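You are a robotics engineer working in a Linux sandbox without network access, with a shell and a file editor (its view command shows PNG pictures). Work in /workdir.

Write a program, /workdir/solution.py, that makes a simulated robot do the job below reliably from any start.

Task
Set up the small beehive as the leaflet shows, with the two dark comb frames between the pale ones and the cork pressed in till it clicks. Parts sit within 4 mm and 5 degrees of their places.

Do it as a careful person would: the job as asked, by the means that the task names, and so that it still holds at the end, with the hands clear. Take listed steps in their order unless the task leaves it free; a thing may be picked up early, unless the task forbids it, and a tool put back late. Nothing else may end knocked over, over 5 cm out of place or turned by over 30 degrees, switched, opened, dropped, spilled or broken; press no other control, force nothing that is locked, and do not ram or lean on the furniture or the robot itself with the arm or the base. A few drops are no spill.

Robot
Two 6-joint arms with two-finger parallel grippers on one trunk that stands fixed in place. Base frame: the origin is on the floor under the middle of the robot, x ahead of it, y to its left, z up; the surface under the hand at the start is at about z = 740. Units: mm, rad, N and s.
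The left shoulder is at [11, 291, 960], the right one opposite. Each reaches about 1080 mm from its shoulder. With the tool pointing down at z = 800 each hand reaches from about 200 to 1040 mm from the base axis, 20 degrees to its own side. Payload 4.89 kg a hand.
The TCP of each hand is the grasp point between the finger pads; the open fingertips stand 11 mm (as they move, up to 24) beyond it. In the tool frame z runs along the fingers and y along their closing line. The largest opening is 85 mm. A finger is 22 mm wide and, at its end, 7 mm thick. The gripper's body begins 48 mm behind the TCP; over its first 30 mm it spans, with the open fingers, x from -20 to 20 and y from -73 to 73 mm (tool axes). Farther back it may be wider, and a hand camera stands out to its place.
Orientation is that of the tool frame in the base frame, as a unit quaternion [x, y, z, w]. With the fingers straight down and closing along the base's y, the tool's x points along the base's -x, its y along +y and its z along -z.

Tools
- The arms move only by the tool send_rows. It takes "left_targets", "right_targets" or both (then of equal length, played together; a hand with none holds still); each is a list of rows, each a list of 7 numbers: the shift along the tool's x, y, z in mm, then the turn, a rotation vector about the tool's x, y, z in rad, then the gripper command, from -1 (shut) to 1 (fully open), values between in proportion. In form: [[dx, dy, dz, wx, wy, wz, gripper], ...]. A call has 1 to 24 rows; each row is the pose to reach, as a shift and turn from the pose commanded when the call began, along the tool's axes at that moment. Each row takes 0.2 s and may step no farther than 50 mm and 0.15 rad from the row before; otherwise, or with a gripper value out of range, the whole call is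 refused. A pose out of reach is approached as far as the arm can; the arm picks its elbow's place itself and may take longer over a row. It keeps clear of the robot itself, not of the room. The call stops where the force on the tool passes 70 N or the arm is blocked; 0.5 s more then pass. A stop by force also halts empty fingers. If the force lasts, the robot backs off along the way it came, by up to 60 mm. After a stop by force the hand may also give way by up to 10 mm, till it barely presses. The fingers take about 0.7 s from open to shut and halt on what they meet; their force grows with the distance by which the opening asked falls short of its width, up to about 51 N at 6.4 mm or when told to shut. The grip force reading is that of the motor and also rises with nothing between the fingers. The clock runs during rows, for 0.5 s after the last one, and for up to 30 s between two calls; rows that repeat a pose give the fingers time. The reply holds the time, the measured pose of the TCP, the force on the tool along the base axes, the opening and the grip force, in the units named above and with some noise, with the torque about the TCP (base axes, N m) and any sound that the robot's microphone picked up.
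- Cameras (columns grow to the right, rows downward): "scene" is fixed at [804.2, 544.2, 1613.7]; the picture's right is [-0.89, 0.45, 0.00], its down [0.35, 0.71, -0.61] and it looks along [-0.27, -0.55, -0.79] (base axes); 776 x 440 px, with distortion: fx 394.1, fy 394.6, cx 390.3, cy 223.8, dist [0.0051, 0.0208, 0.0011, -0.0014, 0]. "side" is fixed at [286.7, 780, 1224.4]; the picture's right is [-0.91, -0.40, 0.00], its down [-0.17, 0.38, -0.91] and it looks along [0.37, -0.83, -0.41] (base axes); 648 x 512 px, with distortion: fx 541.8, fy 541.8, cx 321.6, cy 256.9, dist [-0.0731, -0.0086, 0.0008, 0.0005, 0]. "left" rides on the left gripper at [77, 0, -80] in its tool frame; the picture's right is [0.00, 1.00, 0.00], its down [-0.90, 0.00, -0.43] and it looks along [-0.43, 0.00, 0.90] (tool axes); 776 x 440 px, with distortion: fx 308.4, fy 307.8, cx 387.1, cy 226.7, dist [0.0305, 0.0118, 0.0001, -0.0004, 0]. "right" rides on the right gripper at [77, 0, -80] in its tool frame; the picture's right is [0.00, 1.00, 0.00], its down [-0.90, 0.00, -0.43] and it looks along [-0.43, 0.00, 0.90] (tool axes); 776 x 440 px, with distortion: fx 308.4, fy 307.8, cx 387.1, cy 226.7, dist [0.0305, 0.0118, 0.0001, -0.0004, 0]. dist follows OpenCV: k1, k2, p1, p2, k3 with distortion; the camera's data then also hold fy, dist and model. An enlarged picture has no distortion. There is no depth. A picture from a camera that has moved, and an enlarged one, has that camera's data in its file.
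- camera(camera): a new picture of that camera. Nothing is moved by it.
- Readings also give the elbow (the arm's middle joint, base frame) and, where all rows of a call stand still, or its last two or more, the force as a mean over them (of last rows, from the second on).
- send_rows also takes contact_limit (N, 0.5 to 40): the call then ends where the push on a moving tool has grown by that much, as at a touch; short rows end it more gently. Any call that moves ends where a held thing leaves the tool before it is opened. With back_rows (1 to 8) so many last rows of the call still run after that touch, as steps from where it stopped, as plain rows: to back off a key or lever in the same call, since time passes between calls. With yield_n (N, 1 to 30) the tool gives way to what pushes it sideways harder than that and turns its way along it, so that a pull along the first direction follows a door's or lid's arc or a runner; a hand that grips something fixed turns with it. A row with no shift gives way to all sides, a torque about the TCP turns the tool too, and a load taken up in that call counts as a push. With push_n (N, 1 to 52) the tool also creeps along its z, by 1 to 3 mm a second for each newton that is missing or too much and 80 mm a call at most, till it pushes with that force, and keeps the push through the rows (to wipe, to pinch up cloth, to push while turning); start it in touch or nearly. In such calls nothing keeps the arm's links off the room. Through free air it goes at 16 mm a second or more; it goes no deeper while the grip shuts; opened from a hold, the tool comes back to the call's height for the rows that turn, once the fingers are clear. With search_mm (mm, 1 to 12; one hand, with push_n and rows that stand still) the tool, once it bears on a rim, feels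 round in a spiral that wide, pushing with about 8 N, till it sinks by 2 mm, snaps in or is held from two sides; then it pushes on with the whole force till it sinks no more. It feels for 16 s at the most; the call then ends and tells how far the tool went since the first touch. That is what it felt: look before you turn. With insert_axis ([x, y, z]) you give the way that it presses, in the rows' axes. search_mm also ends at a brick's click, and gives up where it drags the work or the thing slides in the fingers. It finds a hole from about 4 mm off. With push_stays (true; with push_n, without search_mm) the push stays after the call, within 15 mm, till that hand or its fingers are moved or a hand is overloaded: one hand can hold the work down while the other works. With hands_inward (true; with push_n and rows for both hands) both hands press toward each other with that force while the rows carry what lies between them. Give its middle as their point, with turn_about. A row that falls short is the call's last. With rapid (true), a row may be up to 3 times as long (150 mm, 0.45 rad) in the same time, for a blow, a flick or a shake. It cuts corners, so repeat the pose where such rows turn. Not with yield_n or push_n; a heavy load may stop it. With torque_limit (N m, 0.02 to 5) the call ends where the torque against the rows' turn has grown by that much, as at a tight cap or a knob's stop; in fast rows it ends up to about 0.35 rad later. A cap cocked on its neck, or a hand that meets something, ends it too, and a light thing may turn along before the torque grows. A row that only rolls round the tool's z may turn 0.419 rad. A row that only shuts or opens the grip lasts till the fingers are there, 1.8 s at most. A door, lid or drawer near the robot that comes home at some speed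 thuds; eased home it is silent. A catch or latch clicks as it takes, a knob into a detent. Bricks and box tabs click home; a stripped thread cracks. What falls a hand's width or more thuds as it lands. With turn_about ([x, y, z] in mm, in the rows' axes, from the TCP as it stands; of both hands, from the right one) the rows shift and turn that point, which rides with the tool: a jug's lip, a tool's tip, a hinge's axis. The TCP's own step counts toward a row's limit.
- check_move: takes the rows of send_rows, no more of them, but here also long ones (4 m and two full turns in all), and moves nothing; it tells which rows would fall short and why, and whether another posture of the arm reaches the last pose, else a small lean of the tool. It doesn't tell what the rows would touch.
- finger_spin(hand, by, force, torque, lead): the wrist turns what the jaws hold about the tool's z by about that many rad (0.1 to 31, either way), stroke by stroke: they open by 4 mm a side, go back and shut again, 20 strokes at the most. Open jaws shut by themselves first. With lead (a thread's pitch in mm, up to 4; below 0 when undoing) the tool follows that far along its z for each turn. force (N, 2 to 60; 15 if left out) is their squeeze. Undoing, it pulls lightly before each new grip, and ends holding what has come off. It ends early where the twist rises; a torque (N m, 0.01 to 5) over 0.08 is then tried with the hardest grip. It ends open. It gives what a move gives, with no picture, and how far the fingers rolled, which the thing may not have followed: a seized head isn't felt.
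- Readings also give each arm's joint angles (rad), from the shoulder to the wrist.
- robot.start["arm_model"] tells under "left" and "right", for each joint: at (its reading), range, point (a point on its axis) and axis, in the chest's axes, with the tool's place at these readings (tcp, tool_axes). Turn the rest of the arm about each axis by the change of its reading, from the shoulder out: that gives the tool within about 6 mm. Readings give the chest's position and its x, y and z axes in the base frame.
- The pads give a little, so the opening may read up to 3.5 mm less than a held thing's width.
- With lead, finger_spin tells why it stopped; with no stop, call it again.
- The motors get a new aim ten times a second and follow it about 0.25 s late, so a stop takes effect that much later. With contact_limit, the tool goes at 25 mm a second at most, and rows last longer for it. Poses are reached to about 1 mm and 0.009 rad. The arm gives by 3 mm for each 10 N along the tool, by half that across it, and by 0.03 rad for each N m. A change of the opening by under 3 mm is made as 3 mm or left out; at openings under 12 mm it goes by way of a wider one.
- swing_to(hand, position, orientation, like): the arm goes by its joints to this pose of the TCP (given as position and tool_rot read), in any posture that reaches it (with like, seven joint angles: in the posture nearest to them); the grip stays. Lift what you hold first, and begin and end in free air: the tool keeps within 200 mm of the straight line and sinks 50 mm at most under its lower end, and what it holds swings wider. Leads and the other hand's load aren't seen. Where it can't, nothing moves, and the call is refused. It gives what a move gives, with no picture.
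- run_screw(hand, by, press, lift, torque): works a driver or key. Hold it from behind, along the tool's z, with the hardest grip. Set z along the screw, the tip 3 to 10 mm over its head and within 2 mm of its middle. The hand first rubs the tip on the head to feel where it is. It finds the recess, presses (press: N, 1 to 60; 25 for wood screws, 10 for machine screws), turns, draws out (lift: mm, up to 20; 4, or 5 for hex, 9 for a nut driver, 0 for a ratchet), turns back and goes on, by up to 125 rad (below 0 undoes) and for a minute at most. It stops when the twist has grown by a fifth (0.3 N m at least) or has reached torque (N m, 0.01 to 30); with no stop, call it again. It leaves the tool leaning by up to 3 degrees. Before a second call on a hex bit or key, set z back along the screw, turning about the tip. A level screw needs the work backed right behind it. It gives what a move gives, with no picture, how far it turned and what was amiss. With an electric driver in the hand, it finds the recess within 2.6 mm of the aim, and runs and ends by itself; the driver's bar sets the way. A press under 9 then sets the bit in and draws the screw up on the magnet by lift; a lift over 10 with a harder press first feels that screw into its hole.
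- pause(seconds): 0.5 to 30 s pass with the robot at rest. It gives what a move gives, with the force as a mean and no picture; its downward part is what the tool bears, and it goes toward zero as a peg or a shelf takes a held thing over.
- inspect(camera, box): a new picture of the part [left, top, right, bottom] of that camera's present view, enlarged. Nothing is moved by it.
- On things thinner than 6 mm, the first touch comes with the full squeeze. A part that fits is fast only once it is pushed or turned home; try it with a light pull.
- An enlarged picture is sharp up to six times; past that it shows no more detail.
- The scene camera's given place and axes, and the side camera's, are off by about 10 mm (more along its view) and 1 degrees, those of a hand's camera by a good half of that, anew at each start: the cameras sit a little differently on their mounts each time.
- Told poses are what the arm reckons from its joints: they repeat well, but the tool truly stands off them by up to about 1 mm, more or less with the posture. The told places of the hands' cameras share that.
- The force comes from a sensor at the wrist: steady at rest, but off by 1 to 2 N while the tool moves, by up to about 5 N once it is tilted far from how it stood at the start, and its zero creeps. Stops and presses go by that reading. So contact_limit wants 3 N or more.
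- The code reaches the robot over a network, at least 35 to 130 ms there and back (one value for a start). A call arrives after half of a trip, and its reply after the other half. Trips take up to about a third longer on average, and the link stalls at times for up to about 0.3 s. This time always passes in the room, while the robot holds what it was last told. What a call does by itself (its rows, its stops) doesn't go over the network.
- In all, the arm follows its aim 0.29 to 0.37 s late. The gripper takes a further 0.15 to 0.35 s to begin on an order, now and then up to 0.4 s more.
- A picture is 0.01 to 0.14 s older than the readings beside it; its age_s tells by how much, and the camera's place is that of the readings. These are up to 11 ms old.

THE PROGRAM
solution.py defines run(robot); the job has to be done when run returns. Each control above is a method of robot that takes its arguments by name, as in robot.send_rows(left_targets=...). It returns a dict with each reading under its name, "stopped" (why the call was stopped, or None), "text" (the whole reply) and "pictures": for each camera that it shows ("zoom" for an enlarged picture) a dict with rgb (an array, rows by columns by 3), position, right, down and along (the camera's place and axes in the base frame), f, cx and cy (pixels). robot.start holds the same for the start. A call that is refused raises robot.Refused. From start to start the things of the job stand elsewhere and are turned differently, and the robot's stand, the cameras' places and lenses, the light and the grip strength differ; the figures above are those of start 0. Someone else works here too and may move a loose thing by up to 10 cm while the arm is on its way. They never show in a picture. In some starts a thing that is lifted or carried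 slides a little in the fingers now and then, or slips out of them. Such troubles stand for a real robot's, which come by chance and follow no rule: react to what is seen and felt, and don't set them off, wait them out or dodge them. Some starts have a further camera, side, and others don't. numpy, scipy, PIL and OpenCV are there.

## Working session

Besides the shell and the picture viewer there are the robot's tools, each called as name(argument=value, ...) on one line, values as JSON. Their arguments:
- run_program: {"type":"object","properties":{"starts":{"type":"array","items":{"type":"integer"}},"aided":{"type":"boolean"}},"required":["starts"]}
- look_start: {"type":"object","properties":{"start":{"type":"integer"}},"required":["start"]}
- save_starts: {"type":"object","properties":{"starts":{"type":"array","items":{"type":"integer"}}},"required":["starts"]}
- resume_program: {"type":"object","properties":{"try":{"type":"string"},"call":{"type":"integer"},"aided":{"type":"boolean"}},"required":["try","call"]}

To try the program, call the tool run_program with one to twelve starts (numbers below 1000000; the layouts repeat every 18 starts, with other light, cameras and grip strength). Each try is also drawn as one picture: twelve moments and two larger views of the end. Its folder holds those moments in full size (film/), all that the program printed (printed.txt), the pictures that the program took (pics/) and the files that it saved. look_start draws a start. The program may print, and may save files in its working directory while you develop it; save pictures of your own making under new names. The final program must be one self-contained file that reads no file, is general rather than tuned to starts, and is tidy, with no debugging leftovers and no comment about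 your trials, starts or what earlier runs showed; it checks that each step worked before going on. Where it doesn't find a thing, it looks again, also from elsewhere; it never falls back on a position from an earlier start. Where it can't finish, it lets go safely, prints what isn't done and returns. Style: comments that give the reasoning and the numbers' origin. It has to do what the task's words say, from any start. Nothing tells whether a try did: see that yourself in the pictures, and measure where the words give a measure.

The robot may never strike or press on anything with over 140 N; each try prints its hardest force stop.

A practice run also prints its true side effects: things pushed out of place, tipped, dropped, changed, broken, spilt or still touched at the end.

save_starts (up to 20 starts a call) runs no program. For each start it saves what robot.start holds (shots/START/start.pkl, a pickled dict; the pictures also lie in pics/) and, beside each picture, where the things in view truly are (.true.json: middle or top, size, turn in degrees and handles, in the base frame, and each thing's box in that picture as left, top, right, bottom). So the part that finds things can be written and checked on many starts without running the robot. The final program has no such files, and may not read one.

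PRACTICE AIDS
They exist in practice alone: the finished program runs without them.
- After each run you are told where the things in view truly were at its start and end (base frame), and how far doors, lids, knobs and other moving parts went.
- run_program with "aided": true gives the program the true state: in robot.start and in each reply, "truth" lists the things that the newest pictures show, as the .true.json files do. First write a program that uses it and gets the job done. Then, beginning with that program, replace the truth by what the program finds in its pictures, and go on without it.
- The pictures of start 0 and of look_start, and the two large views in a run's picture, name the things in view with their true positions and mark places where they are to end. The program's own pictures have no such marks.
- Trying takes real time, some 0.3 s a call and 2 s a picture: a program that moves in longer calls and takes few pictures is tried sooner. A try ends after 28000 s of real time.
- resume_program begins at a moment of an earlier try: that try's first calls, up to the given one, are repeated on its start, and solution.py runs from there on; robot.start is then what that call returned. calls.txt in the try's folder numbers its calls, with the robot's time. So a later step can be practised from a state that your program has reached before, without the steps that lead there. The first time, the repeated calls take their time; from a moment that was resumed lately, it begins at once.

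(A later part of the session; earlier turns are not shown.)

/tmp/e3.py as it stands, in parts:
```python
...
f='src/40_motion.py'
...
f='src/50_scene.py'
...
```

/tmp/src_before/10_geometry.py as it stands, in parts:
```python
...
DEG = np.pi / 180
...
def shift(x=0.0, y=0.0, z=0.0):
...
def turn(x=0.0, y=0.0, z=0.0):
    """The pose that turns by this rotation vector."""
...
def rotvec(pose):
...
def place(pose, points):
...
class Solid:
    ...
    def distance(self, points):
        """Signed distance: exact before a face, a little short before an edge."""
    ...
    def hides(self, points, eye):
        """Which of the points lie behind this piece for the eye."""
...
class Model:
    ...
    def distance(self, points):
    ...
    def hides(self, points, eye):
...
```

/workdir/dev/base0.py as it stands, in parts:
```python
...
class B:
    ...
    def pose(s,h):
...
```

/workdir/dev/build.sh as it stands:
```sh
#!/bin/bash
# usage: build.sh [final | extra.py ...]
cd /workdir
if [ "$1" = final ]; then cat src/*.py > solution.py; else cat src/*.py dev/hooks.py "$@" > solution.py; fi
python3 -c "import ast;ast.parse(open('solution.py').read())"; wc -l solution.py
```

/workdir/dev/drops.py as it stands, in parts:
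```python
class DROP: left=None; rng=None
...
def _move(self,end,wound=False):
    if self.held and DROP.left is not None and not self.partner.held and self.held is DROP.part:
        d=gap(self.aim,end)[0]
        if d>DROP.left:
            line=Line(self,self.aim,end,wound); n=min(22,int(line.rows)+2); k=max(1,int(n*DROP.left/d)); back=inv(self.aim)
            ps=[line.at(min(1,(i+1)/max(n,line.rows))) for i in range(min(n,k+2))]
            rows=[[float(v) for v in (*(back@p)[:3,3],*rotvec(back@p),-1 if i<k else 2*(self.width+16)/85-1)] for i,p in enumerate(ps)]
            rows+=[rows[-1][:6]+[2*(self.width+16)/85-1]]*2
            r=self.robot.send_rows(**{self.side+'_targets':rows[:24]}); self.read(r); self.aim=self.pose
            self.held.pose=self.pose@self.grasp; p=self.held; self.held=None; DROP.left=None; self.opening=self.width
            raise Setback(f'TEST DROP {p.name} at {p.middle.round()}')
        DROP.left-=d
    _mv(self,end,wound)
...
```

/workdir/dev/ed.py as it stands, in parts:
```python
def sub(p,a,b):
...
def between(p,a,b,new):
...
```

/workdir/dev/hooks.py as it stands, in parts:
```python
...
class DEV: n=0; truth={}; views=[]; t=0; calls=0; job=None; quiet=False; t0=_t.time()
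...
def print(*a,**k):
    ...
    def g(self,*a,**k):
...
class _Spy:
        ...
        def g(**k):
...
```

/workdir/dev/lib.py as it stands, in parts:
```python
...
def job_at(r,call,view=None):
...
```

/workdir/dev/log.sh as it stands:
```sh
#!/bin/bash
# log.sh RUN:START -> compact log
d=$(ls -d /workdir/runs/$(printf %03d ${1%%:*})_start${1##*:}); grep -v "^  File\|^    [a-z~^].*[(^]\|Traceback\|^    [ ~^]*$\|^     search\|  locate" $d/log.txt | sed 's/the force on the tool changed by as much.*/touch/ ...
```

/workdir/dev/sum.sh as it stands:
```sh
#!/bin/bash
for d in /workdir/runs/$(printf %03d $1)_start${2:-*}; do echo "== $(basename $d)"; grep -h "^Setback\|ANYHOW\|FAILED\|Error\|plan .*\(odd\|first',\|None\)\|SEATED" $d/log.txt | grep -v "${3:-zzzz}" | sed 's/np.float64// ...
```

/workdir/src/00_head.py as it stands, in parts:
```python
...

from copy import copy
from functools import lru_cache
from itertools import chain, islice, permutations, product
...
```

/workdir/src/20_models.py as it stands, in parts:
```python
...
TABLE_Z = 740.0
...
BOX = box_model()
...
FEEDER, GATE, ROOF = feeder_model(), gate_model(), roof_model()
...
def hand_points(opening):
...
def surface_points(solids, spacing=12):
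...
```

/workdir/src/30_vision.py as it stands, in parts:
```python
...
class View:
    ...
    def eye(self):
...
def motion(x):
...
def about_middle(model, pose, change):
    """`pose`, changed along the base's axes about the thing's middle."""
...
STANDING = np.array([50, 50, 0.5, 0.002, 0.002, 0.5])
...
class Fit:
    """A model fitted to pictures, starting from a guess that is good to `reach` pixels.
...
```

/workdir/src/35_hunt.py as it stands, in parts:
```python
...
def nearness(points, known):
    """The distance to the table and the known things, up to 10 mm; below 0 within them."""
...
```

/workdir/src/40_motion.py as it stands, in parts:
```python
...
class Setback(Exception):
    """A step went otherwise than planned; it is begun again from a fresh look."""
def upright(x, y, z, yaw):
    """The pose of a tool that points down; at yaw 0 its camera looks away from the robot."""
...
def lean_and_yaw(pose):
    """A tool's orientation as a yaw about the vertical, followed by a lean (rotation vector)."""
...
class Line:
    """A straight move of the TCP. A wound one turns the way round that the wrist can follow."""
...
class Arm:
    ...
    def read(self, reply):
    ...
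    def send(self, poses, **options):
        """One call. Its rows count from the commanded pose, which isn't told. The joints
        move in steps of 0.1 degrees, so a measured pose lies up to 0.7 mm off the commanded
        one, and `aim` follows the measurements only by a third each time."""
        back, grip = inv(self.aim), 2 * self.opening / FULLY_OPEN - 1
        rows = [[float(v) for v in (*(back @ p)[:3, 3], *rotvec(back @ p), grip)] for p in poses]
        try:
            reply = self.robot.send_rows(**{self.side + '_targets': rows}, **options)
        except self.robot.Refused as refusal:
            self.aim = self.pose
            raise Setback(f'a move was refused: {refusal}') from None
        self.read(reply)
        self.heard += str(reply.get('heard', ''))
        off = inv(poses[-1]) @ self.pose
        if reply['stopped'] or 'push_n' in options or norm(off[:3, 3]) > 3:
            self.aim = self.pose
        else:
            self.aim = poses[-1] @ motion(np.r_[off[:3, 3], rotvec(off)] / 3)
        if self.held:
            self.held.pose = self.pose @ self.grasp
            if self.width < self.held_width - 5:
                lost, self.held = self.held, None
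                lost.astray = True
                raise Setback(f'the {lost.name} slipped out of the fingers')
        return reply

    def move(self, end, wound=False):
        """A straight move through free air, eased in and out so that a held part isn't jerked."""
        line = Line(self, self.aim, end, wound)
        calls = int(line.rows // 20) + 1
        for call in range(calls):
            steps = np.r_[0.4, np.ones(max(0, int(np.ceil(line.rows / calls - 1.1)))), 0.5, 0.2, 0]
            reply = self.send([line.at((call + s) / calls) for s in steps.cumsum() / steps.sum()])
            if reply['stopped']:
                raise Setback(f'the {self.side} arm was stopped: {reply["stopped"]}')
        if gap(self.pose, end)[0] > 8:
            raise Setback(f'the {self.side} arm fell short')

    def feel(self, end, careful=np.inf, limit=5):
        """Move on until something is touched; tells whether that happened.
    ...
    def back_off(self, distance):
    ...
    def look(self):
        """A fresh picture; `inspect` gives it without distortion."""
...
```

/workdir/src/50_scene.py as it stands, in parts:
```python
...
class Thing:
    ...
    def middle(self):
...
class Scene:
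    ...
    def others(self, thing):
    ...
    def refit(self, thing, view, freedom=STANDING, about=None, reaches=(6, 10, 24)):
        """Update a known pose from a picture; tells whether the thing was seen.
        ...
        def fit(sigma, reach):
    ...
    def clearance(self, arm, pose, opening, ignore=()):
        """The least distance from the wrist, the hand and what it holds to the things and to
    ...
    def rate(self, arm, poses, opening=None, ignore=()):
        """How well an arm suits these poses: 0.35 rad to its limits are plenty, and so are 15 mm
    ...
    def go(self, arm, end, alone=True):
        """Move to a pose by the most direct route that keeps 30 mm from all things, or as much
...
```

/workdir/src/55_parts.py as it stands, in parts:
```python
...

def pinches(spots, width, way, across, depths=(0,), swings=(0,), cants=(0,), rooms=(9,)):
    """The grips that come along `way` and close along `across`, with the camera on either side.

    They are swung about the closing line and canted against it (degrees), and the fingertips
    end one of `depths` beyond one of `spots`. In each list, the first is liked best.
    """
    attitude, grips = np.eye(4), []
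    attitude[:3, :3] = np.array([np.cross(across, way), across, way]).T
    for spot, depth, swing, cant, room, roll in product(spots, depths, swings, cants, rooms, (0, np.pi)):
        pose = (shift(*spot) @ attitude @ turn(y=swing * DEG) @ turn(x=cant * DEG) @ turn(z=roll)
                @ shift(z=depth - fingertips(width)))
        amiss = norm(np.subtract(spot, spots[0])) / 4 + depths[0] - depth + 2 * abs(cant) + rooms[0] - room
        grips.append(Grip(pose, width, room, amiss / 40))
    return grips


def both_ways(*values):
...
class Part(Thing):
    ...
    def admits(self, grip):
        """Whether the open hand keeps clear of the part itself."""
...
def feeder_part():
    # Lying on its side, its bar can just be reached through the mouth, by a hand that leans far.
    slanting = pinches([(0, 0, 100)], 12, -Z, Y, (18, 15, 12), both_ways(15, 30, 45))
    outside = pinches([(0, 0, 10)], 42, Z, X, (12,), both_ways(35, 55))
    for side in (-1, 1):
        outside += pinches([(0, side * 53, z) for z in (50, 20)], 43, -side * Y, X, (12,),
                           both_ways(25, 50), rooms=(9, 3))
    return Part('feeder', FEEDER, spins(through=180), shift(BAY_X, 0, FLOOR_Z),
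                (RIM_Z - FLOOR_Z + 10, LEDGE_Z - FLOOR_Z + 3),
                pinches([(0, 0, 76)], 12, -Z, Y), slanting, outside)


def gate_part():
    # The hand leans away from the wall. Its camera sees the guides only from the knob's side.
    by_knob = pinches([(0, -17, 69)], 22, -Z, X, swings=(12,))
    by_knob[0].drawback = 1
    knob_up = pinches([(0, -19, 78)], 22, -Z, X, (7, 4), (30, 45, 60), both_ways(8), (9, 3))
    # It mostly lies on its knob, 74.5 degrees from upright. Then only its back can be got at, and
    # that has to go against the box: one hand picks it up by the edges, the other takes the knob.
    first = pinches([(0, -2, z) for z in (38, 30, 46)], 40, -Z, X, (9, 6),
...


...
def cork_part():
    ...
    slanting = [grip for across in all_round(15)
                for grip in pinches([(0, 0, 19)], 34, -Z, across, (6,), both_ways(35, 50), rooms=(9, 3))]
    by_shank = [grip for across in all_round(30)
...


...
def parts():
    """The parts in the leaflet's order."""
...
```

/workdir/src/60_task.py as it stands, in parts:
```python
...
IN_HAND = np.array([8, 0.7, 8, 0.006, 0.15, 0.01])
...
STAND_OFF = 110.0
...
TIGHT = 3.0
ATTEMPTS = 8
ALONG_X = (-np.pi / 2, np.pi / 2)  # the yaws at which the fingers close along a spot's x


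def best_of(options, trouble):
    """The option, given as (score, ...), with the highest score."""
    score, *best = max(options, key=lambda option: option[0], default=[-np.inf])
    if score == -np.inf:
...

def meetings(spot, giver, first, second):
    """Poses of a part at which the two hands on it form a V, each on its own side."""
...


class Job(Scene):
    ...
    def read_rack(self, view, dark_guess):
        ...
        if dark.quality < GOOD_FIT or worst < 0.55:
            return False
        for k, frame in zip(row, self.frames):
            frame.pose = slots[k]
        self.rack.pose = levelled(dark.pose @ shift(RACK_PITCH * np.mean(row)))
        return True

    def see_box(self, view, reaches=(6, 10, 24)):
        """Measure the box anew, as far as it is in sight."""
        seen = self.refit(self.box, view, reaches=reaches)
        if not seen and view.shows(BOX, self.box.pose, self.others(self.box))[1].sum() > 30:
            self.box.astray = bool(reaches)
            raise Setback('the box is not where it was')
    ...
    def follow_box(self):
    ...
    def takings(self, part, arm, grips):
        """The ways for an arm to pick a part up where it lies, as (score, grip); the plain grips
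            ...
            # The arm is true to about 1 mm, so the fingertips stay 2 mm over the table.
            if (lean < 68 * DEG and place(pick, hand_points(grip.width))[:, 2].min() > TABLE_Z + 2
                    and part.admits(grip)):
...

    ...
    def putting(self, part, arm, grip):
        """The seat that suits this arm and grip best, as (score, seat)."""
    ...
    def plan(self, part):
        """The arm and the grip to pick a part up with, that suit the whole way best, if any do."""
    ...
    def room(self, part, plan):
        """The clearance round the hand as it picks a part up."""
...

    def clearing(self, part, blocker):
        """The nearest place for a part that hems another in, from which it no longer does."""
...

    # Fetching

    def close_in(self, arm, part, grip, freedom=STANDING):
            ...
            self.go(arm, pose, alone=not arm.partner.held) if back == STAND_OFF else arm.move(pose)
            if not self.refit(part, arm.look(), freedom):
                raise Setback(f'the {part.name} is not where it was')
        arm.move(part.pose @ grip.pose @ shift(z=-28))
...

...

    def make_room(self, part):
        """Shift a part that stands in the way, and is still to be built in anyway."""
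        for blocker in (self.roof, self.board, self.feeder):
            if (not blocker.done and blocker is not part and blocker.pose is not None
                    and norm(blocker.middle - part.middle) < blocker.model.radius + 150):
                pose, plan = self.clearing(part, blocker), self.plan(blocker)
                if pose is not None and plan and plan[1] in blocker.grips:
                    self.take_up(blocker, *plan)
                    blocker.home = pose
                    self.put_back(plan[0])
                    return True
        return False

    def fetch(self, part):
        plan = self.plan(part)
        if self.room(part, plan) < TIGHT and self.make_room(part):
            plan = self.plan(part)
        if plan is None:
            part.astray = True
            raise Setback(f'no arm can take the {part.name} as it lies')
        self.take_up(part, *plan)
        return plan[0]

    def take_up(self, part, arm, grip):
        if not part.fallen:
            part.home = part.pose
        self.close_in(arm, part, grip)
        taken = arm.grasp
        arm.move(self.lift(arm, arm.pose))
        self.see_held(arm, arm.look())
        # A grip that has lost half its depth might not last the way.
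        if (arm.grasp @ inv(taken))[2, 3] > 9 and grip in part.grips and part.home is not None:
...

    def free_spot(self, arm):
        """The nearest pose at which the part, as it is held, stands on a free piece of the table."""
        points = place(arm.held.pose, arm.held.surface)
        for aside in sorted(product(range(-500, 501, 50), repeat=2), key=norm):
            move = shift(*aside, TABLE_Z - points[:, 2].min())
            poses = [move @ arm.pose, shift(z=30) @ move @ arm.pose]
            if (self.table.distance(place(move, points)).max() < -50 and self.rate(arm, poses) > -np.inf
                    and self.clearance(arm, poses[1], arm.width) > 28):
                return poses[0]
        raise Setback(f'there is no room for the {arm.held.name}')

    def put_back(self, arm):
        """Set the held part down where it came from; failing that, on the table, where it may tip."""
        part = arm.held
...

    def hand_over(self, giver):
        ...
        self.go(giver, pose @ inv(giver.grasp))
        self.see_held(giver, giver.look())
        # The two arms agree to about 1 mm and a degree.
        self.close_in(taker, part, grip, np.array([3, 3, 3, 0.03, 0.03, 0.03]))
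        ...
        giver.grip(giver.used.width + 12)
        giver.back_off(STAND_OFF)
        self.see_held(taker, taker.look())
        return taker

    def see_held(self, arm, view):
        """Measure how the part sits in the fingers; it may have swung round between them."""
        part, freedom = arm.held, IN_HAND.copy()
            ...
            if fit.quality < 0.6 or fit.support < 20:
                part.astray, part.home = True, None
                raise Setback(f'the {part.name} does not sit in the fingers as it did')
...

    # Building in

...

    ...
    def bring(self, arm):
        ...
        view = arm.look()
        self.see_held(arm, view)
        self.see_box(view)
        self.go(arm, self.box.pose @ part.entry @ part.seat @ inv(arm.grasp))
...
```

View /workdir/runs/022_start5/film.png

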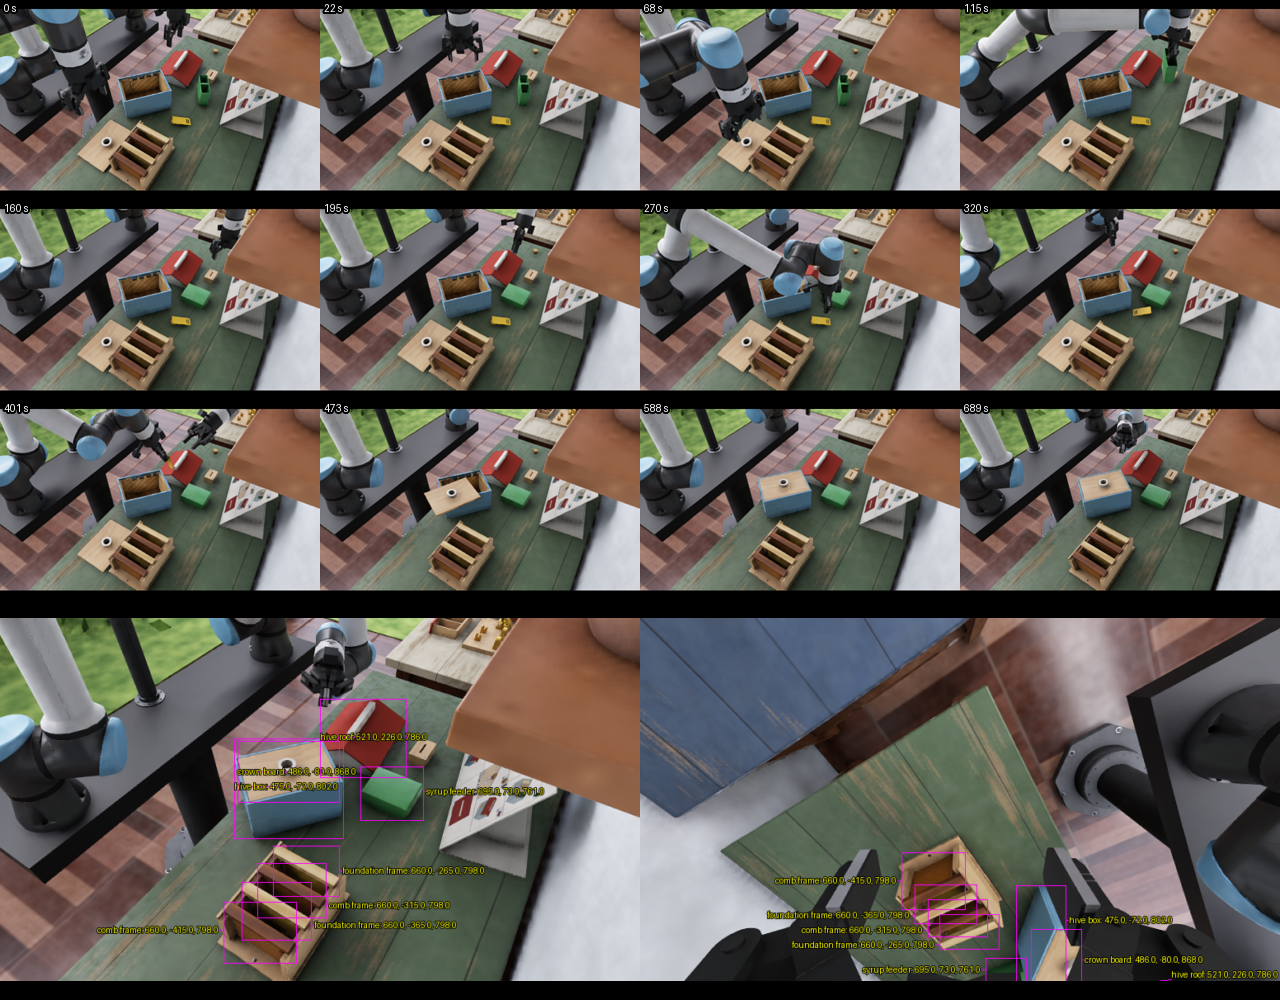

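```bash
cd /workdir && cat dev/t_plan.py; sed -n 59,75p dev/lib.py; python3 - <<'P'
exec(open('dev/ed.py').read())
between('40_motion.py',"        self.read(reply)\n        self.heard","    def move(",'''        for arm in (self, self.partner):
            arm.read(reply)
        self.heard += str(reply.get('heard', ''))
        off = inv(poses[-1]) @ self.pose
        if reply['stopped'] or 'push_n' in options or norm(off[:3, 3]) > 3:
            self.aim = self.pose
        else:
            self.aim = poses[-1] @ motion(np.r_[off[:3, 3], rotvec(off)] / 3)
        for arm in (self, self.partner):
            arm.check_hold()
        return reply

    def check_hold(self):
        """The fingers go on pressing, so they close up as soon as their part is gone."""
        if self.held:
            self.held.pose = self.pose @ self.grasp
            if self.width < self.held_width - min(5, self.held_width / 2):
                lost, self.held = self.held, None
                lost.astray = not self.partner.held
                raise Setback(f'the {lost.name} slipped out of the fingers')

''')
between('60_task.py',"    def free_spot(","    def put_back(",'''    def free_spot(self, arm):
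        """The nearest pose at which the hand, pointing down, has its part on free table."""
        tool = upright(*arm.pose[:3, 3], lean_and_yaw(arm.pose)[1])
        points = place(tool @ arm.grasp, arm.held.surface)
        for aside in sorted(product(range(-500, 501, 50), repeat=2), key=norm):
            move = shift(*aside, TABLE_Z - points[:, 2].min())
            poses = [move @ tool, shift(z=30) @ move @ tool]
            if (self.table.distance(place(move, points)).max() < -50 and self.rate(arm, poses) > -np.inf
                    and self.clearance(arm, poses[1], arm.width) > 28):
                return poses[0]
        raise Setback(f'there is no room for the {arm.held.name}')

''')
sub('60_task.py','''            if not self.refit(part, arm.look(), freedom):
''','''            # In the other hand it can't be far off, even if it doesn't show against the light.
            if not self.refit(part, arm.look(), freedom) and not arm.partner.held:
''')
sub('60_task.py','''        giver.back_off(STAND_OFF)
        self.see_held(taker, taker.look())
''','''        giver.back_off(STAND_OFF)
''')
sub('60_task.py','''        self.see_held(giver, giver.look())
''','''        self.refit(part, giver.look(), IN_HAND * [1, 1, 1, 15, 1, 10], giver.pose)
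        giver.grasp = inv(giver.pose) @ part.pose
''')
sub('/workdir/dev/drops.py',"self.held=None; DROP.left=None;","self.held=None; p.astray=True; DROP.left=None;")
P
sed -n '/def hand_over/,/def see_held/p' src/60_task.py
```

```text
exec(open('/workdir/dev/lib.py').read())
import os
seen=set()
for d in sorted(glob.glob('/workdir/runs/0*_start*'),reverse=True):
    st=sorted(glob.glob(d+'/state*.pkl')); s=int(d.split('start')[1]); r=int(os.path.basename(d)[:3])
    if not st or s%18 in seen or (len(sys.argv)>1 and str(s%18) not in sys.argv[1:]): continue
    try: J=job_at(f'{r}:{s}',int(st[0][-7:-4]))
    except Exception as e: continue
    if any(p.done for p in J.parts): continue
    seen.add(s%18); out=[]
    for p in J.parts:
        t=time.time()
        if p.pose is None: out.append('NONE'); continue
        try:
            pl=J.plan(p)
            if J.room(p,pl)<TIGHT:
                for b in (J.roof,J.board,J.feeder):
                    if not b.done and b is not p and norm(b.middle-p.middle)<b.model.radius+150:
                        q=J.clearing(p,b)
                        if q is not None: out.append(f'[{b.name} by {(q-b.pose)[:2,3]}]'); b.pose=q; pl=J.plan(p); break
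            if pl is None: raise Setback('')
            a,g=pl; pick=p.pose@g.pose
            out.append(f"{a.side[0]}{'' if g in p.grips else 'O' if g in p.odd_grips else 'F'}"+(f"(d{g.drawback:.2f} l{np.arccos(-pick[2,2])/DEG:.0f} c{J.clearance(a,pick,g.opening,[p,a.partner]):.0f} {time.time()-t:.0f}s)" if g not in p.grips else ''))
            p.seat=p.seats[0]
        except Setback as e: out.append('FAIL:'+p.name); p.seat=p.seats[0]
        p.done=True; J.follow_box()
    print(s%18,f'table x {J.table.corners[:,0].min():.0f}..{J.table.corners[:,0].max():.0f} y {J.table.corners[:,1].min():.0f}..{J.table.corners[:,1].max():.0f}',*out)
def job_at(r,call,view=None):
    S=pickle.load(open(f'{rundir(r)}/state{call:03d}.pkl','rb')); J=Job(FakeRobot)
    for t in J.things: vars(t).update(S['things'][t.name]); t.model=t.fallen_model if t.name in S.get('fallen',()) else t.usual_model
    J.table=Solid(S['table']) if S.get('table') is not None else table_top([load(r,i) for i in range(10)])
    for a,d in zip(J.arms,S['arms']):
        vars(a).update(d); a.held=next((t for t in J.things if t.name==d['held']),None)
        a.used=(a.held.grips+a.held.odd_grips+list(a.held.first_grips))[d['used']] if a.held else None
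        v=load(r,0); a.view=v; a.camera=inv(v.tool)@v.told; a.pose=a.aim=J.lookout(a,PARKING)
        if a.held: a.pose=a.aim=a.held.pose@inv(a.grasp); a.width=a.held_width
    return J
    def hand_over(self, giver):
        part, taker = giver.held, giver.partner
        grip, pose = best_of(self.passings(part, giver, giver.used),
                             f'the {part.name} cannot be passed on')
        self.go(giver, pose @ inv(giver.grasp))
        self.refit(part, giver.look(), IN_HAND * [1, 1, 1, 15, 1, 10], giver.pose)
        giver.grasp = inv(giver.pose) @ part.pose
        # The two arms agree to about 1 mm and a degree.
        self.close_in(taker, part, grip, np.array([3, 3, 3, 0.03, 0.03, 0.03]))
        giver.held, part.home = None, None
        giver.grip(giver.used.width + 12)
        giver.back_off(STAND_OFF)
        return taker

    def see_held(self, arm, view):
```

```bash
cd /workdir && python3 - <<'P'
exec(open('dev/ed.py').read())
sub('40_motion.py','''        for arm in (self, self.partner):
            arm.check_hold()
        return reply

    def check_hold(self):
        """The fingers go on pressing, so they close up as soon as their part is gone."""
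        if self.held:
            self.held.pose = self.pose @ self.grasp
            if self.width < self.held_width - min(5, self.held_width / 2):
                lost, self.held = self.held, None
                lost.astray = not self.partner.held
                raise Setback(f'the {lost.name} slipped out of the fingers')
''','''        if self.held:
            self.held.pose = self.pose @ self.grasp
        # The fingers go on pressing, so they close up as soon as their part is gone.
        for arm in (self, self.partner):
            if arm.held and arm.width < arm.held_width - min(5, arm.held_width / 2):
                lost, arm.held = arm.held, None
                lost.astray = True
                raise Setback(f'the {lost.name} slipped out of the fingers')
        return reply
''')
sub('60_task.py','''        self.refit(part, giver.look(), IN_HAND * [1, 1, 1, 15, 1, 10], giver.pose)
        giver.grasp = inv(giver.pose) @ part.pose
''','''        self.see_held(giver, giver.look())
''')
sub('60_task.py','''        """Measure how the part sits in the fingers; it may have swung round between them."""''','''        """Measure how the part sits in the fingers, where it may have swung round; tells whether
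        it was seen."""''')
between('60_task.py',"                part.astray, part.home = True, None","    # Building in",'''                return False
            part.pose = fit.pose
        arm.grasp = inv(arm.pose) @ part.pose
        return True

    def check_held(self, arm, view):
        if not self.see_held(arm, view):
            arm.held.astray, arm.held.home = True, None
            raise Setback(f'the {arm.held.name} does not sit in the fingers as it did')

''')
s=open('src/60_task.py').read()
s=s.replace("        self.see_held(arm, arm.look())","        self.check_held(arm, arm.look())").replace("        self.see_held(arm, view)\n","        self.check_held(arm, view)\n")
open('src/60_task.py','w').write(s)
between('55_parts.py',"    # Lying on its side, its bar","    outside =",'''    # Lying on its side, its bar is reached through the mouth by a leaning hand. The 22 mm fingers
    # keep 3 mm from the upper rim and from the lower wall, which are 38 mm apart.
    slanting = []
    for swing, side in product((25, 32, 40, 48), (-1, 1)):
        sin, cos = np.sin(swing * DEG), np.cos(swing * DEG)
        up = 16 - 11 / cos
        depth = (16 + up - 11 * cos) / sin
        slanting += pinches([(side * up, 0, 100)], 12, -Z, Y, [depth], [side * swing], rooms=(9, 3))
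''')
P
grep -n "see_held\|check_held" src/60_task.py
cat > dev/t_fall.py <<'P'
exec(open('/workdir/dev/lib.py').read())
import os
def jobs():
    seen=set()
    for d in sorted(glob.glob('/workdir/runs/0*_start*'),reverse=True):
        st=sorted(glob.glob(d+'/state*.pkl')); s=int(d.split('start')[1]); r=int(os.path.basename(d)[:3])
        if not st or s%18 in seen: continue
        try: J=job_at(f'{r}:{s}',int(st[0][-7:-4]))
        except Exception as e: continue
        if any(p.done or p.pose is None for p in J.parts): continue
        seen.add(s%18); yield s,J
REST={'feeder':(4,[turn(y=np.pi/2),turn(y=-np.pi/2)]),'feeder_end':(4,[turn(x=np.pi/2),turn(x=np.pi)]),'frame':(1,[turn(y=np.pi/2)]),'frame_up':(1,[np.eye(4),turn(x=np.pi)]),
 'gate':(5,[turn(x=74.5*DEG)]),'gate_back':(5,[turn(x=-90*DEG)]),'cork':(7,[turn(x=np.pi)]),'cork_side':(7,[turn(x=70*DEG)]),'board':(6,[turn(x=180*DEG-13*DEG)]),'roof':(8,[np.eye(4)])}
def falls(kind,n):
    k,rests=REST[kind]; rng=np.random.default_rng(1)
    for s,J in jobs():
        for p in J.parts[:k]: p.seat=p.seats[0]; p.done=True
        J.follow_box(); p=J.parts[k]; home=p.middle.copy(); p.model=p.fallen_model; stood={t:t.pose for t in J.things}
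        for i in range(n):
            for t in J.things: t.pose=stood[t]
            for _ in range(500):
                T=turn(z=rng.uniform(0,7))@rests[rng.integers(len(rests))]@shift(*-p.model.middle)
                c=home+(J.box.middle-home)*rng.uniform(0,1)+rng.normal(size=3)*70
                T=shift(c[0],c[1],TABLE_Z-place(T,p.model.corners)[:,2].min())@T; P=place(T,p.surface)
                if J.table.distance(P).max()<-10 and all(m.distance(place(inv(a),P)).min()>1 and p.model.distance(place(inv(T)@a,surface_points(m.solids))).min()>1 for m,a in J.others(p)) and not BOX.hides(place(inv(J.box.pose),P),np.array([0,0,2000.])).any() and (abs(place(inv(J.box.pose),T[:3,3])[:2])>(105,73)).any(): break
            else: continue
            p.pose=T; p.fallen=True; yield s,J,p
if __name__=='__main__':
  for kind in sys.argv[2:]:
    res=[]; t0=time.time()
    for s,J,p in falls(kind,int(sys.argv[1])):
        pl=J.plan(p); r=J.room(p,pl); how='ok' if r>=TIGHT else 'tight' if pl else 'none'
        if r<TIGHT:
            for b in (J.roof,J.board,J.feeder):
                if not b.done and b is not p and norm(b.middle-p.middle)<b.model.radius+150 and J.clearing(p,b) is not None: how='room'
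        res.append(how)
    print(kind,{h:res.count(h) for h in set(res)},f'{(time.time()-t0)/len(res):.1f}s each',flush=True)
P
(OMP_NUM_THREADS=1 timeout 550 python3 dev/t_fall.py 3 feeder frame feeder_end > /tmp/f1.txt 2>&1 &) ; OMP_NUM_THREADS=1 timeout 550 python3 dev/t_plan.py 2>&1 | cut -c1-200; sleep 100; cat /tmp/f1.txt
```

```text
278:        self.check_held(arm, arm.look())
314:        self.see_held(giver, giver.look())
322:    def see_held(self, arm, view):
341:    def check_held(self, arm, view):
342:        if not self.see_held(arm, view):
367:        self.check_held(arm, view)
377:            self.check_held(arm, view)
5 table x 372..1061 y -686..595 r r r r r rF(d0.00 l0 c27 5s) r l r
15 table x 325..1016 y -642..637 r r r r l lF(d0.05 l17 c10 2s) r l l
1 table x 372..1062 y -688..594 r r r r l lF(d0.00 l0 c40 3s) r l l
17 table x 320..1011 y -671..595 r r r r l lF(d0.00 l0 c40 4s) r l r
16 table x 423..1113 y -692..596 r r r r l rF(d0.00 l0 c40 4s) r l l
13 table x 424..1115 y -693..597 r r r r l [roof by [19.13 46.19]] rF(d0.68 l15 c4 7s) r l l
9 table x 272..961 y -746..546 r r r r r lF(d0.00 l0 c8 4s) r l r
3 table x 321..1011 y -639..640 r r r r r lF(d0.00 l0 c34 6s) r l l
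8 table x 423..1121 y -644..639 r r r r l lF(d0.00 l0 c40 3s) r l l
4 table x 469..1150 y -638..642 r r r r r lF(d0.15 l0 c6 3s) r l l
0 table x 371..1070 y -752..544 r r r r r lF(d0.15 l0 c10 4s) r l l
11 table x 321..1017 y -749..546 r r r r r lF(d0.00 l0 c16 3s) r l l
10 table x 317..1012 y -638..637 r r r r r lF(d0.05 l0 c9 2s) r l l
7 table x 322..1019 y -637..637 r r r r r lF(d0.05 l0 c13 3s) r l l
2 table x 457..1150 y -608..711 r r r r l lF(d0.23 l13 c15 5s) r l l
14 table x 413..1123 y -666..651 r r r r l lF(d0.00 l0 c17 3s) r l l
12 table x 367..1082 y -714..606 r r r r r lF(d0.05 l0 c3 9s) r l l
6 table x 369..1077 y -659..636 r r r NONE l lF(d0.00 l0 c21 4s) r l l
feeder {'ok': 14, 'room': 1, 'none': 35, 'tight': 1} 0.6s each
```

```bash
cd /workdir && cat > dev/x_f.py <<'P'
__name__='x'; exec(open('/workdir/dev/t_fall.py').read())
for s,J,p in falls('feeder',2):
    az=np.arctan2(p.pose[1,2],p.pose[0,2])/DEG; row=[]
    for a in J.arms:
        gs=[g for g in p.odd_grips if -(p.pose@g.pose)[2,2]>np.cos(68*DEG)]
        adm=[g for g in gs if p.admits(g) and place(p.pose@g.pose,hand_points(12))[:,2].min()>TABLE_Z+2]
        reach=[g for g in adm if J.rate(a,[p.pose@g.pose@shift(z=-b) for b in (0,110)]+[shift(z=150)@p.pose@g.pose])>-np.inf]
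        tk=[g for _,g in J.takings(p,a,p.odd_grips)]
        pt=[g for g in adm if J.putting(p,a,g)[0]>-np.inf]
        row.append((len(gs),len(adm),len(reach),len(tk),len(pt),len(set(tk)&set(pt))))
    print(s%18,p.middle[:2].round(),round(az),row)
P
OMP_NUM_THREADS=1 python3 dev/x_f.py; cat /tmp/f1.txt
```

```text
5 [645.  53.] 152 [(16, 10, 2, 0, 8, 0), (16, 10, 10, 0, 8, 0)]
5 [674.  20.] 111 [(16, 10, 10, 2, 8, 0), (16, 10, 6, 4, 8, 2)]
15 [658. 188.] -113 [(16, 10, 10, 0, 8, 0), (16, 10, 10, 0, 8, 0)]
15 [619. 159.] -161 [(16, 10, 10, 0, 8, 0), (16, 10, 10, 0, 8, 0)]
1 [701. 104.] -48 [(16, 10, 0, 0, 8, 0), (16, 10, 4, 4, 8, 2)]
1 [748.  74.] -26 [(16, 10, 0, 0, 8, 0), (16, 10, 0, 0, 8, 0)]
17 [682. -38.] -168 [(16, 10, 10, 0, 8, 0), (16, 10, 4, 0, 6, 0)]
17 [ 696. -144.] -9 [(16, 10, 0, 0, 8, 0), (16, 10, 0, 0, 6, 0)]
16 [735. 158.] -111 [(16, 10, 10, 0, 8, 0), (16, 10, 10, 0, 8, 0)]
16 [765. 128.] 43 [(16, 10, 0, 0, 8, 0), (16, 10, 0, 0, 8, 0)]
13 [696.   9.] -155 [(16, 10, 10, 0, 8, 0), (16, 10, 2, 0, 8, 0)]
13 [722. -30.] -73 [(16, 10, 0, 0, 8, 0), (16, 10, 10, 2, 8, 0)]
9 [610.  -5.] 24 [(16, 10, 4, 0, 8, 0), (16, 10, 0, 0, 6, 0)]
9 [649. -14.] -147 [(16, 10, 10, 0, 8, 0), (16, 10, 4, 0, 6, 0)]
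3 [692.  49.] -77 [(16, 10, 0, 0, 8, 0), (16, 10, 10, 8, 8, 6)]
3 [645. 116.] -155 [(16, 10, 10, 0, 8, 0), (16, 10, 2, 0, 8, 0)]
8 [863.  28.] -96 [(16, 10, 0, 0, 8, 0), (16, 10, 10, 4, 8, 2)]
8 [824. -27.] -2 [(16, 10, 0, 0, 8, 0), (16, 10, 0, 0, 8, 0)]
4 [874. -28.] 65 [(16, 10, 0, 0, 8, 0), (16, 10, 0, 0, 6, 0)]
4 [817.  20.] 21 [(16, 10, 0, 0, 8, 0), (16, 10, 0, 0, 6, 0)]
0 [ 759. -101.] -170 [(16, 10, 10, 0, 8, 0), (16, 10, 2, 0, 8, 0)]
0 [751.  58.] -166 [(16, 10, 10, 0, 8, 0), (16, 10, 6, 0, 8, 0)]
11 [ 652. -177.] -36 [(16, 10, 0, 0, 8, 0), (16, 10, 6, 6, 8, 4)]
11 [606.  95.] 169 [(16, 10, 2, 0, 8, 0), (16, 10, 10, 0, 8, 0)]
10 [803. -15.] 69 [(16, 10, 10, 0, 8, 0), (16, 10, 0, 0, 8, 0)]
10 [743. -23.] 145 [(16, 10, 6, 0, 8, 0), (16, 10, 10, 0, 8, 0)]
7 [501. -59.] -17 [(16, 10, 0, 0, 8, 0), (16, 10, 10, 0, 6, 0)]
7 [449. -33.] 101 [(16, 10, 10, 6, 8, 4), (16, 10, 10, 6, 6, 4)]
2 [853. 194.] -175 [(16, 10, 6, 0, 8, 0), (16, 10, 10, 0, 8, 0)]
2 [763. 214.] 64 [(16, 10, 10, 4, 8, 2), (16, 10, 0, 0, 8, 0)]
14 [774.  37.] 77 [(16, 10, 10, 10, 8, 8), (16, 10, 0, 0, 8, 0)]
14 [795.  98.] -156 [(16, 10, 10, 0, 8, 0), (16, 10, 2, 0, 8, 0)]
12 [656. -74.] 173 [(16, 10, 10, 0, 8, 0), (16, 10, 10, 0, 8, 0)]
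12 [757. -50.] -52 [(16, 10, 0, 0, 8, 0), (16, 10, 4, 4, 8, 2)]
feeder {'ok': 14, 'room': 1, 'none': 35, 'tight': 1} 0.6s each
frame {'none': 1, 'ok': 47, 'tight': 1} 4.7s each
```

```bash
cd /workdir && cat /tmp/f1.txt; python3 - <<'P'
exec(open('dev/ed.py').read())
between('55_parts.py',"    # Lying on its side, its bar","    outside =",'''    # Lying on its side, its bar is reached through the mouth by a leaning hand; the less that
    # leans, the less of the 22 mm fingers gets in. They keep 2 mm from the walls, 38 mm apart.
    slanting = []
    for swing, side in product((25, 33, 41, 49, 57, 65), (-1, 1)):
        sin, cos = np.sin(swing * DEG), np.cos(swing * DEG)
        up = 19 - 13 / cos
        slanting += pinches([(side * up, 0, 100)], 12, -Z, Y, [(16.5 + up - 11 * cos) / sin],
                            [side * swing], rooms=(9, 3), drawback=swing / 60)
''')
sub('55_parts.py',"cants=(0,), rooms=(9,)):","cants=(0,), rooms=(9,), drawback=0):")
sub('55_parts.py',"room, amiss / 40))","room, drawback + amiss / 40))")
sub('55_parts.py',"(7, 4), (30, 45, 60), both_ways(8), (9, 3))","(7, 4), (30, 45, 60, 90), both_ways(8), (9, 3))")
sub('55_parts.py',"(6,), both_ways(35, 50), rooms=(9, 3))]","(6,), both_ways(35, 50, 70), rooms=(9, 3))]")
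between('60_task.py',"    def clearing(","    # Fetching",'''    def free_places(self, part, attitudes, margin):
        """Poses at which a part lies on the table this far from all else, the nearest first."""
        others, start = self.others(part), part.middle[:2]
        for aside, attitude in product(AROUND, attitudes):
            middle = place(attitude, part.model.middle)
            lowest = place(attitude, part.model.corners)[:, 2].min()
            pose = shift(*(start + aside - middle[:2]), TABLE_Z - lowest) @ attitude
            points = place(pose, part.surface)
            if self.table.distance(points).max() < -margin and all(
                    model.distance(place(inv(at), points)).min() > margin
                    and part.model.distance(place(inv(pose) @ at, model.corners)).min() > margin
                    for model, at in others):
                yield pose

    def clearing(self, part, blocker):
        """The nearest place for a part that hems another in, from which it no longer does."""
        with supposed(blocker, None):
            plan = self.plan(part)
            if self.room(part, plan) < TIGHT:
                return None
        hand = place(part.pose @ plan[1].pose, hand_points(round(plan[1].opening)))
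        return next((pose for pose in self.free_places(blocker, [blocker.pose], 10)
                     if blocker.model.distance(place(inv(pose), hand)).min() > 20), None)

    def staging(self, part):
        """For a part that can be picked up but not put in with that grip: (arm, grip, a pose to
        set it down in for a better one). That is its usual rest, or else as it lies."""
        takings = [(score, arm, grip) for arm in self.arms for score, grip in islice(
            self.takings(part, arm, [*part.grips, *part.odd_grips, *part.first_grips]), 20)]

        def reachable(arm, grip, attitude):
            attitudes = [turn(z=yaw) @ attitude for yaw in np.arange(12) * np.pi / 6]
            for pose in self.free_places(part, attitudes, 20):
                with supposed(part, pose):
                    if any(self.takings(part, arm, [grip])):
                        yield pose

        for _, arm, grip in sorted(takings, key=lambda taking: -taking[0])[:3]:
            for attitude in (part.rests[0], part.pose):
                if (attitude @ grip.pose)[2, 2] < -np.cos(MOST_LEAN):
                    for pose in list(islice(reachable(arm, grip, attitude), 0, 60, 4)):
                        with supposed(part, pose):
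                            if self.room(part, self.plan(part)) > 2 * TIGHT:
                                return arm, grip, pose
        return None

''')
sub('60_task.py',"if (lean < 68 * DEG and","if (lean < MOST_LEAN and")
sub('60_task.py',"ATTEMPTS = 8\n",'''ATTEMPTS = 8
# Leaning farther, the hand's body meets the table before its fingers reach a part on it.
MOST_LEAN = 68 * DEG
# Where room for a part is looked for, from where it is.
AROUND = [(0, 0)] + [(far * np.cos(a), far * np.sin(a)) for far in (30, 50, 80, 120, 170, 230, 300, 380)
                     for a in np.arange(16) * np.pi / 8]
''')
sub('60_task.py','''def meetings(''','''@contextmanager
def supposed(thing, pose):
    """Plan for a while as if a thing were at another pose."""
    real, thing.pose = thing.pose, pose
    try:
        yield
    finally:
        thing.pose = real


def meetings(''')
sub('00_head.py',"from copy import copy\n","from contextlib import contextmanager\nfrom copy import copy\n")
between('60_task.py',"    def make_room(","    def take_up(",'''    def make_room(self, part):
        """Shift a part that stands in the way, and is still to be built in anyway."""
        for blocker in (self.roof, self.board, self.feeder):
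            if (not blocker.done and blocker is not part and blocker.pose is not None
                    and norm(blocker.middle - part.middle) < blocker.model.radius + 150):
                pose, plan = self.clearing(part, blocker), self.plan(blocker)
                if pose is not None and plan and plan[1] in blocker.grips:
                    self.shift_part(blocker, *plan, pose)
                    return True
        return False

    def shift_part(self, part, arm, grip, pose):
        self.take_up(part, arm, grip)
        part.home = pose
        self.put_back(arm)

    def fetch(self, part):
        plan = self.plan(part)
        staging = None if plan else self.staging(part)
        if staging:
            self.shift_part(part, *staging)
            plan = self.plan(part)
        elif self.room(part, plan) < TIGHT and self.make_room(part):
            plan = self.plan(part)
        if plan is None:
            part.astray = True
            raise Setback(f'no arm can take the {part.name} as it lies')
        self.take_up(part, *plan)
        return plan[0]

''')
between('60_task.py',"    def free_spot(","    def put_back(",'''    def free_spot(self, arm):
        """The nearest pose at which the hand, pointing down, has its part on free table."""
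        tool = upright(0, 0, 0, lean_and_yaw(arm.pose)[1])
        for pose in self.free_places(arm.held, [tool @ arm.grasp], 30):
            if self.rate(arm, [pose @ inv(arm.grasp)], arm.width + 8, [arm.held]) > -np.inf:
                return pose @ inv(arm.grasp)
        raise Setback(f'there is no room for the {arm.held.name}')

''')
s=open('dev/t_fall.py').read()
s=s.replace("        if r<TIGHT:\n","        if pl is None and J.staging(p): how='staged'\n        elif r<TIGHT:\n")
open('dev/t_fall.py','w').write(s)
P
(OMP_NUM_THREADS=1 timeout 570 python3 dev/t_fall.py 2 gate_back cork_side cork > /tmp/f1.txt 2>&1 &) ; OMP_NUM_THREADS=1 timeout 570 python3 dev/t_fall.py 3 feeder feeder_end; cat /tmp/f1.txt
```

```text
feeder {'ok': 14, 'room': 1, 'none': 35, 'tight': 1} 0.6s each
frame {'none': 1, 'ok': 47, 'tight': 1} 4.7s each
feeder {'ok': 16, 'staged': 9, 'room': 3, 'tight': 1, 'none': 22} 2.3s each
feeder_end {'ok': 49, 'staged': 1, 'none': 1} 4.8s each
gate_back {'staged': 11, 'room': 2, 'none': 3, 'ok': 18} 7.3s each
cork_side {'tight': 1, 'none': 7, 'ok': 26} 2.2s each
```

```bash
cd /workdir && cat > dev/x_f.py <<'P'
__name__='x'; exec(open('/workdir/dev/t_fall.py').read())
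first=True
for s,J,p in falls('feeder',2):
    az=np.arctan2(p.pose[1,2],p.pose[0,2])/DEG; row=[]
    gs=[g for g in p.odd_grips if -(p.pose@g.pose)[2,2]>np.cos(68*DEG)]
    L=lambda g:round(np.arccos(-(p.pose@g.pose)[2,2])/DEG)
    if first: print([(L(g),g.opening,p.admits(g),round(p.model.distance(place(g.pose,hand_points(round(g.opening)))).min(),1),round(place(p.pose@g.pose,hand_points(12))[:,2].min()-740)) for g in gs]); first=False
    if J.plan(p) or J.staging(p): continue
    for a in J.arms:
        adm=[g for g in gs if p.admits(g) and place(p.pose@g.pose,hand_points(12))[:,2].min()>TABLE_Z+2]
        reach=[g for g in adm if J.rate(a,[p.pose@g.pose@shift(z=-b) for b in (0,110)]+[shift(z=150)@p.pose@g.pose])>-np.inf]
        tk=[g for _,g in J.takings(p,a,p.odd_grips)]
        row.append((len(adm),len(reach),[L(g) for g in tk]))
    m=place(p.pose,[(0,0,z) for z in range(100,200,5)])
    print(s%18,p.middle[:2].round(),round(az),row,'free',5*np.argmax(np.r_[nearness(m,J.others(p))<3,True]))
P
OMP_NUM_THREADS=1 python3 dev/x_f.py | sed 's/np.float64//g;s/np.//g'
```

```text
[(65, 30, True_, (2.4), -38), (65, 30, True_, (2.4), 6), (65, 18, True_, (2.1), -38), (65, 18, True_, (2.1), 6), (57, 30, True_, (2.3), -20), (57, 30, True_, (2.3), 6), (57, 18, True_, (2.0), -20), (57, 18, True_, (2.0), 6), (49, 30, True_, (2.8), -1), (49, 30, True_, (2.8), 6), (49, 18, True_, (2.3), -1), (49, 18, True_, (2.3), 6), (41, 30, True_, (3.4), 6), (41, 30, True_, (3.4), 6), (41, 18, True_, (2.7), 6), (41, 18, True_, (2.7), 6), (33, 30, True_, (3.0), 6), (33, 30, True_, (3.0), 6), (33, 18, True_, (2.6), 6), (33, 18, True_, (2.6), 6), (25, 30, True_, (2.3), 6), (25, 30, True_, (2.3), 6), (25, 18, True_, (2.1), 6), (25, 18, True_, (2.1), 6)]
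5 [645.  53.] 152 [(18, 6, []), (18, 18, [])] free 65
15 [658. 188.] -113 [(18, 18, []), (18, 18, [])] free 100
15 [619. 159.] -161 [(18, 18, []), (18, 18, [])] free 15
1 [748.  74.] -26 [(18, 0, []), (18, 0, [])] free 80
17 [682. -38.] -168 [(18, 18, []), (18, 12, [])] free 45
16 [735. 158.] -111 [(18, 18, []), (18, 18, [])] free 95
13 [696.   9.] -155 [(18, 18, []), (18, 6, [])] free 20
9 [649. -14.] -147 [(18, 18, []), (18, 12, [])] free 45
3 [645. 116.] -155 [(18, 18, []), (18, 6, [])] free 15
8 [824. -27.] -2 [(18, 0, []), (18, 0, [])] free 100
4 [874. -28.] 65 [(18, 0, []), (18, 0, [])] free 100
4 [817.  20.] 21 [(18, 0, []), (18, 0, [])] free 100
0 [ 759. -101.] -170 [(18, 18, []), (18, 6, [])] free 50
0 [751.  58.] -166 [(18, 18, []), (18, 14, [])] free 100
11 [606.  95.] 169 [(18, 6, []), (18, 18, [])] free 5
10 [803. -15.] 69 [(18, 18, []), (18, 0, [])] free 100
10 [743. -23.] 145 [(18, 14, []), (18, 18, [])] free 95
7 [501. -59.] -17 [(18, 8, []), (18, 18, [])] free 60
14 [795.  98.] -156 [(18, 18, []), (18, 6, [])] free 100
12 [656. -74.] 173 [(18, 18, []), (18, 18, [])] free 20
```

```bash
cd /workdir && ls runs/022_start1/state*; dev/log.sh 22:1 | grep "fetch feeder"; cat > /tmp/body.txt <<'P'
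p=J.feeder; arm=J.arms[0]; DEV.quiet=True
    def truth():
        t=[t for t in DEV.truth['now'] if t['name']=='syrup feeder']; return t and (t[0]['centre'],t[0].get('turn'),t[0].get('tilt'))
    for push,dx,dy,ang in ((5,0,0,-45),(5,30,-50,0),(10,0,0,45),(5,-30,50,-45),(3,0,0,30)):
        top=shift(*p.middle[:2],p.middle[2]+22+11)
        yaw=np.arctan2(p.pose[1,2],p.pose[0,2])
        tool=max((top@upright(0,0,0,yaw+k) for k in (0,np.pi)),key=lambda t:J.rate(arm,[t]))
        arm.opening=85; J.go(arm,shift(z=110)@tool); print('seen',J.refit(p,arm.look()),p.middle,truth()); before=p.pose
        arm.move(shift(z=12)@tool); arm.feel(shift(z=-4)@tool,careful=12,limit=4)
        arm.send([arm.aim]*3,push_n=push); a=arm.pose
        line=Line(arm,arm.aim,shift(dx,dy)@arm.aim@turn(z=-ang*DEG))
        r=arm.send([line.at(k/20) for k in range(1,21)]+[line.at(1)],push_n=push); print(r['stopped'])
        p.pose=arm.pose@inv(a)@p.pose; want=p.pose
        arm.send([arm.aim]*4,push_n=1); arm.back_off(110); v=arm.look()
        best=max((Fit([v],FEEDER,about_middle(FEEDER,want,turn(z=-ang*DEG*k)),STANDING,reach=24) for k in (0,.25,.5,.75,1)),key=lambda f:f.quality)
        p.pose=best.pose; d=p.pose@inv(before)
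        print('ASKED',push,dx,dy,ang,'GOT',p.middle-place(before,FEEDER.middle),rotvec(d)/DEG,best.quality,truth())
P
```

```text
runs/022_start1/state024.pkl
runs/022_start1/state034.pkl
runs/022_start1/state039.pkl
runs/022_start1/state054.pkl
runs/022_start1/state068.pkl
runs/022_start1/state071.pkl
runs/022_start1/state081.pkl
runs/022_start1/state086.pkl
runs/022_start1/state106.pkl
runs/022_start1/state135.pkl
runs/022_start1/state152.pkl
runs/022_start1/state163.pkl
runs/022_start1/state178.pkl
runs/022_start1/state187.pkl
runs/022_start1/state199.pkl
runs/022_start1/state209.pkl
runs/022_start1/state213.pkl
runs/022_start1/state229.pkl
runs/022_start1/state238.pkl
runs/022_start1/state259.pkl
runs/022_start1/state268.pkl
runs/022_start1/state272.pkl
runs/022_start1/state287.pkl
runs/022_start1/state296.pkl
[24 t67] fetch feeder
[39 t125] fetch feeder
[54 t156] fetch feeder
[68 t197] fetch feeder
```

```bash
cd /workdir && dev/resume.sh 22:1 54 "$(cat /tmp/body.txt)"
```

```text
022_start1
2279 solution.py
```

resume_program(try="022_start1", call=54, aided=true)

```text
start 1: the program ran to its end; ended at 246 s after 47 calls; force stops 0; side effects: none; picture: runs/024_start1/film.png
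truly, at the start (base frame, mm): hive box middle [553.0, -60.0, 802.0], turned 110.0 degrees; foundation frame middle [660.0, -265.0, 798.0], turned -90.0 degrees; comb frame middle [660.0, -315.0, 798.0], turned -90.0 degrees; comb frame middle [660.0, -415.0, 798.0], turned -90.0 degrees; foundation frame middle [660.0, -365.0, 798.0], turned -90.0 degrees; syrup feeder middle [698.0, 160.0, 790.0], turned -123.0 degrees; entrance gate middle [618.0, 450.0, 744.0], turned -142.0 degrees; crown board middle [492.0, -359.0, 752.0], turned -95.0 degrees; hive roof middle [507.0, 219.0, 786.0], turned -91.0 degrees; cork middle [724.0, 359.0, 753.0], turned -29.0 degrees
truly, at the end (base frame, mm): hive box middle [553.0, -60.0, 802.0], turned 111.0 degrees; foundation frame middle [660.0, -265.0, 798.0], turned -90.0 degrees; comb frame middle [660.0, -315.0, 798.0], turned -90.0 degrees; comb frame middle [660.0, -415.0, 798.0], turned -90.0 degrees; foundation frame middle [660.0, -365.0, 798.0], turned -90.0 degrees; syrup feeder middle [793.0, 49.0, 761.0], turned -174.0 degrees; entrance gate middle [618.0, 450.0, 744.0], turned -142.0 degrees; crown board middle [492.0, -359.0, 752.0], turned -95.0 degrees; hive roof middle [506.0, 220.0, 786.0], turned -92.0 degrees; cork middle [724.0, 359.0, 753.0], turned -29.0 degrees; leaflet middle [917.0, 230.0, 873.0], turned -78.0 degrees
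END calls 101 pics 12 sim 245.5 real 343 cpu 4 missing ['first pale frame', 'second pale frame', 'first dark frame', 'second dark frame', 'feeder', 'gate', 'crown board', 'cork', 'roof']
```

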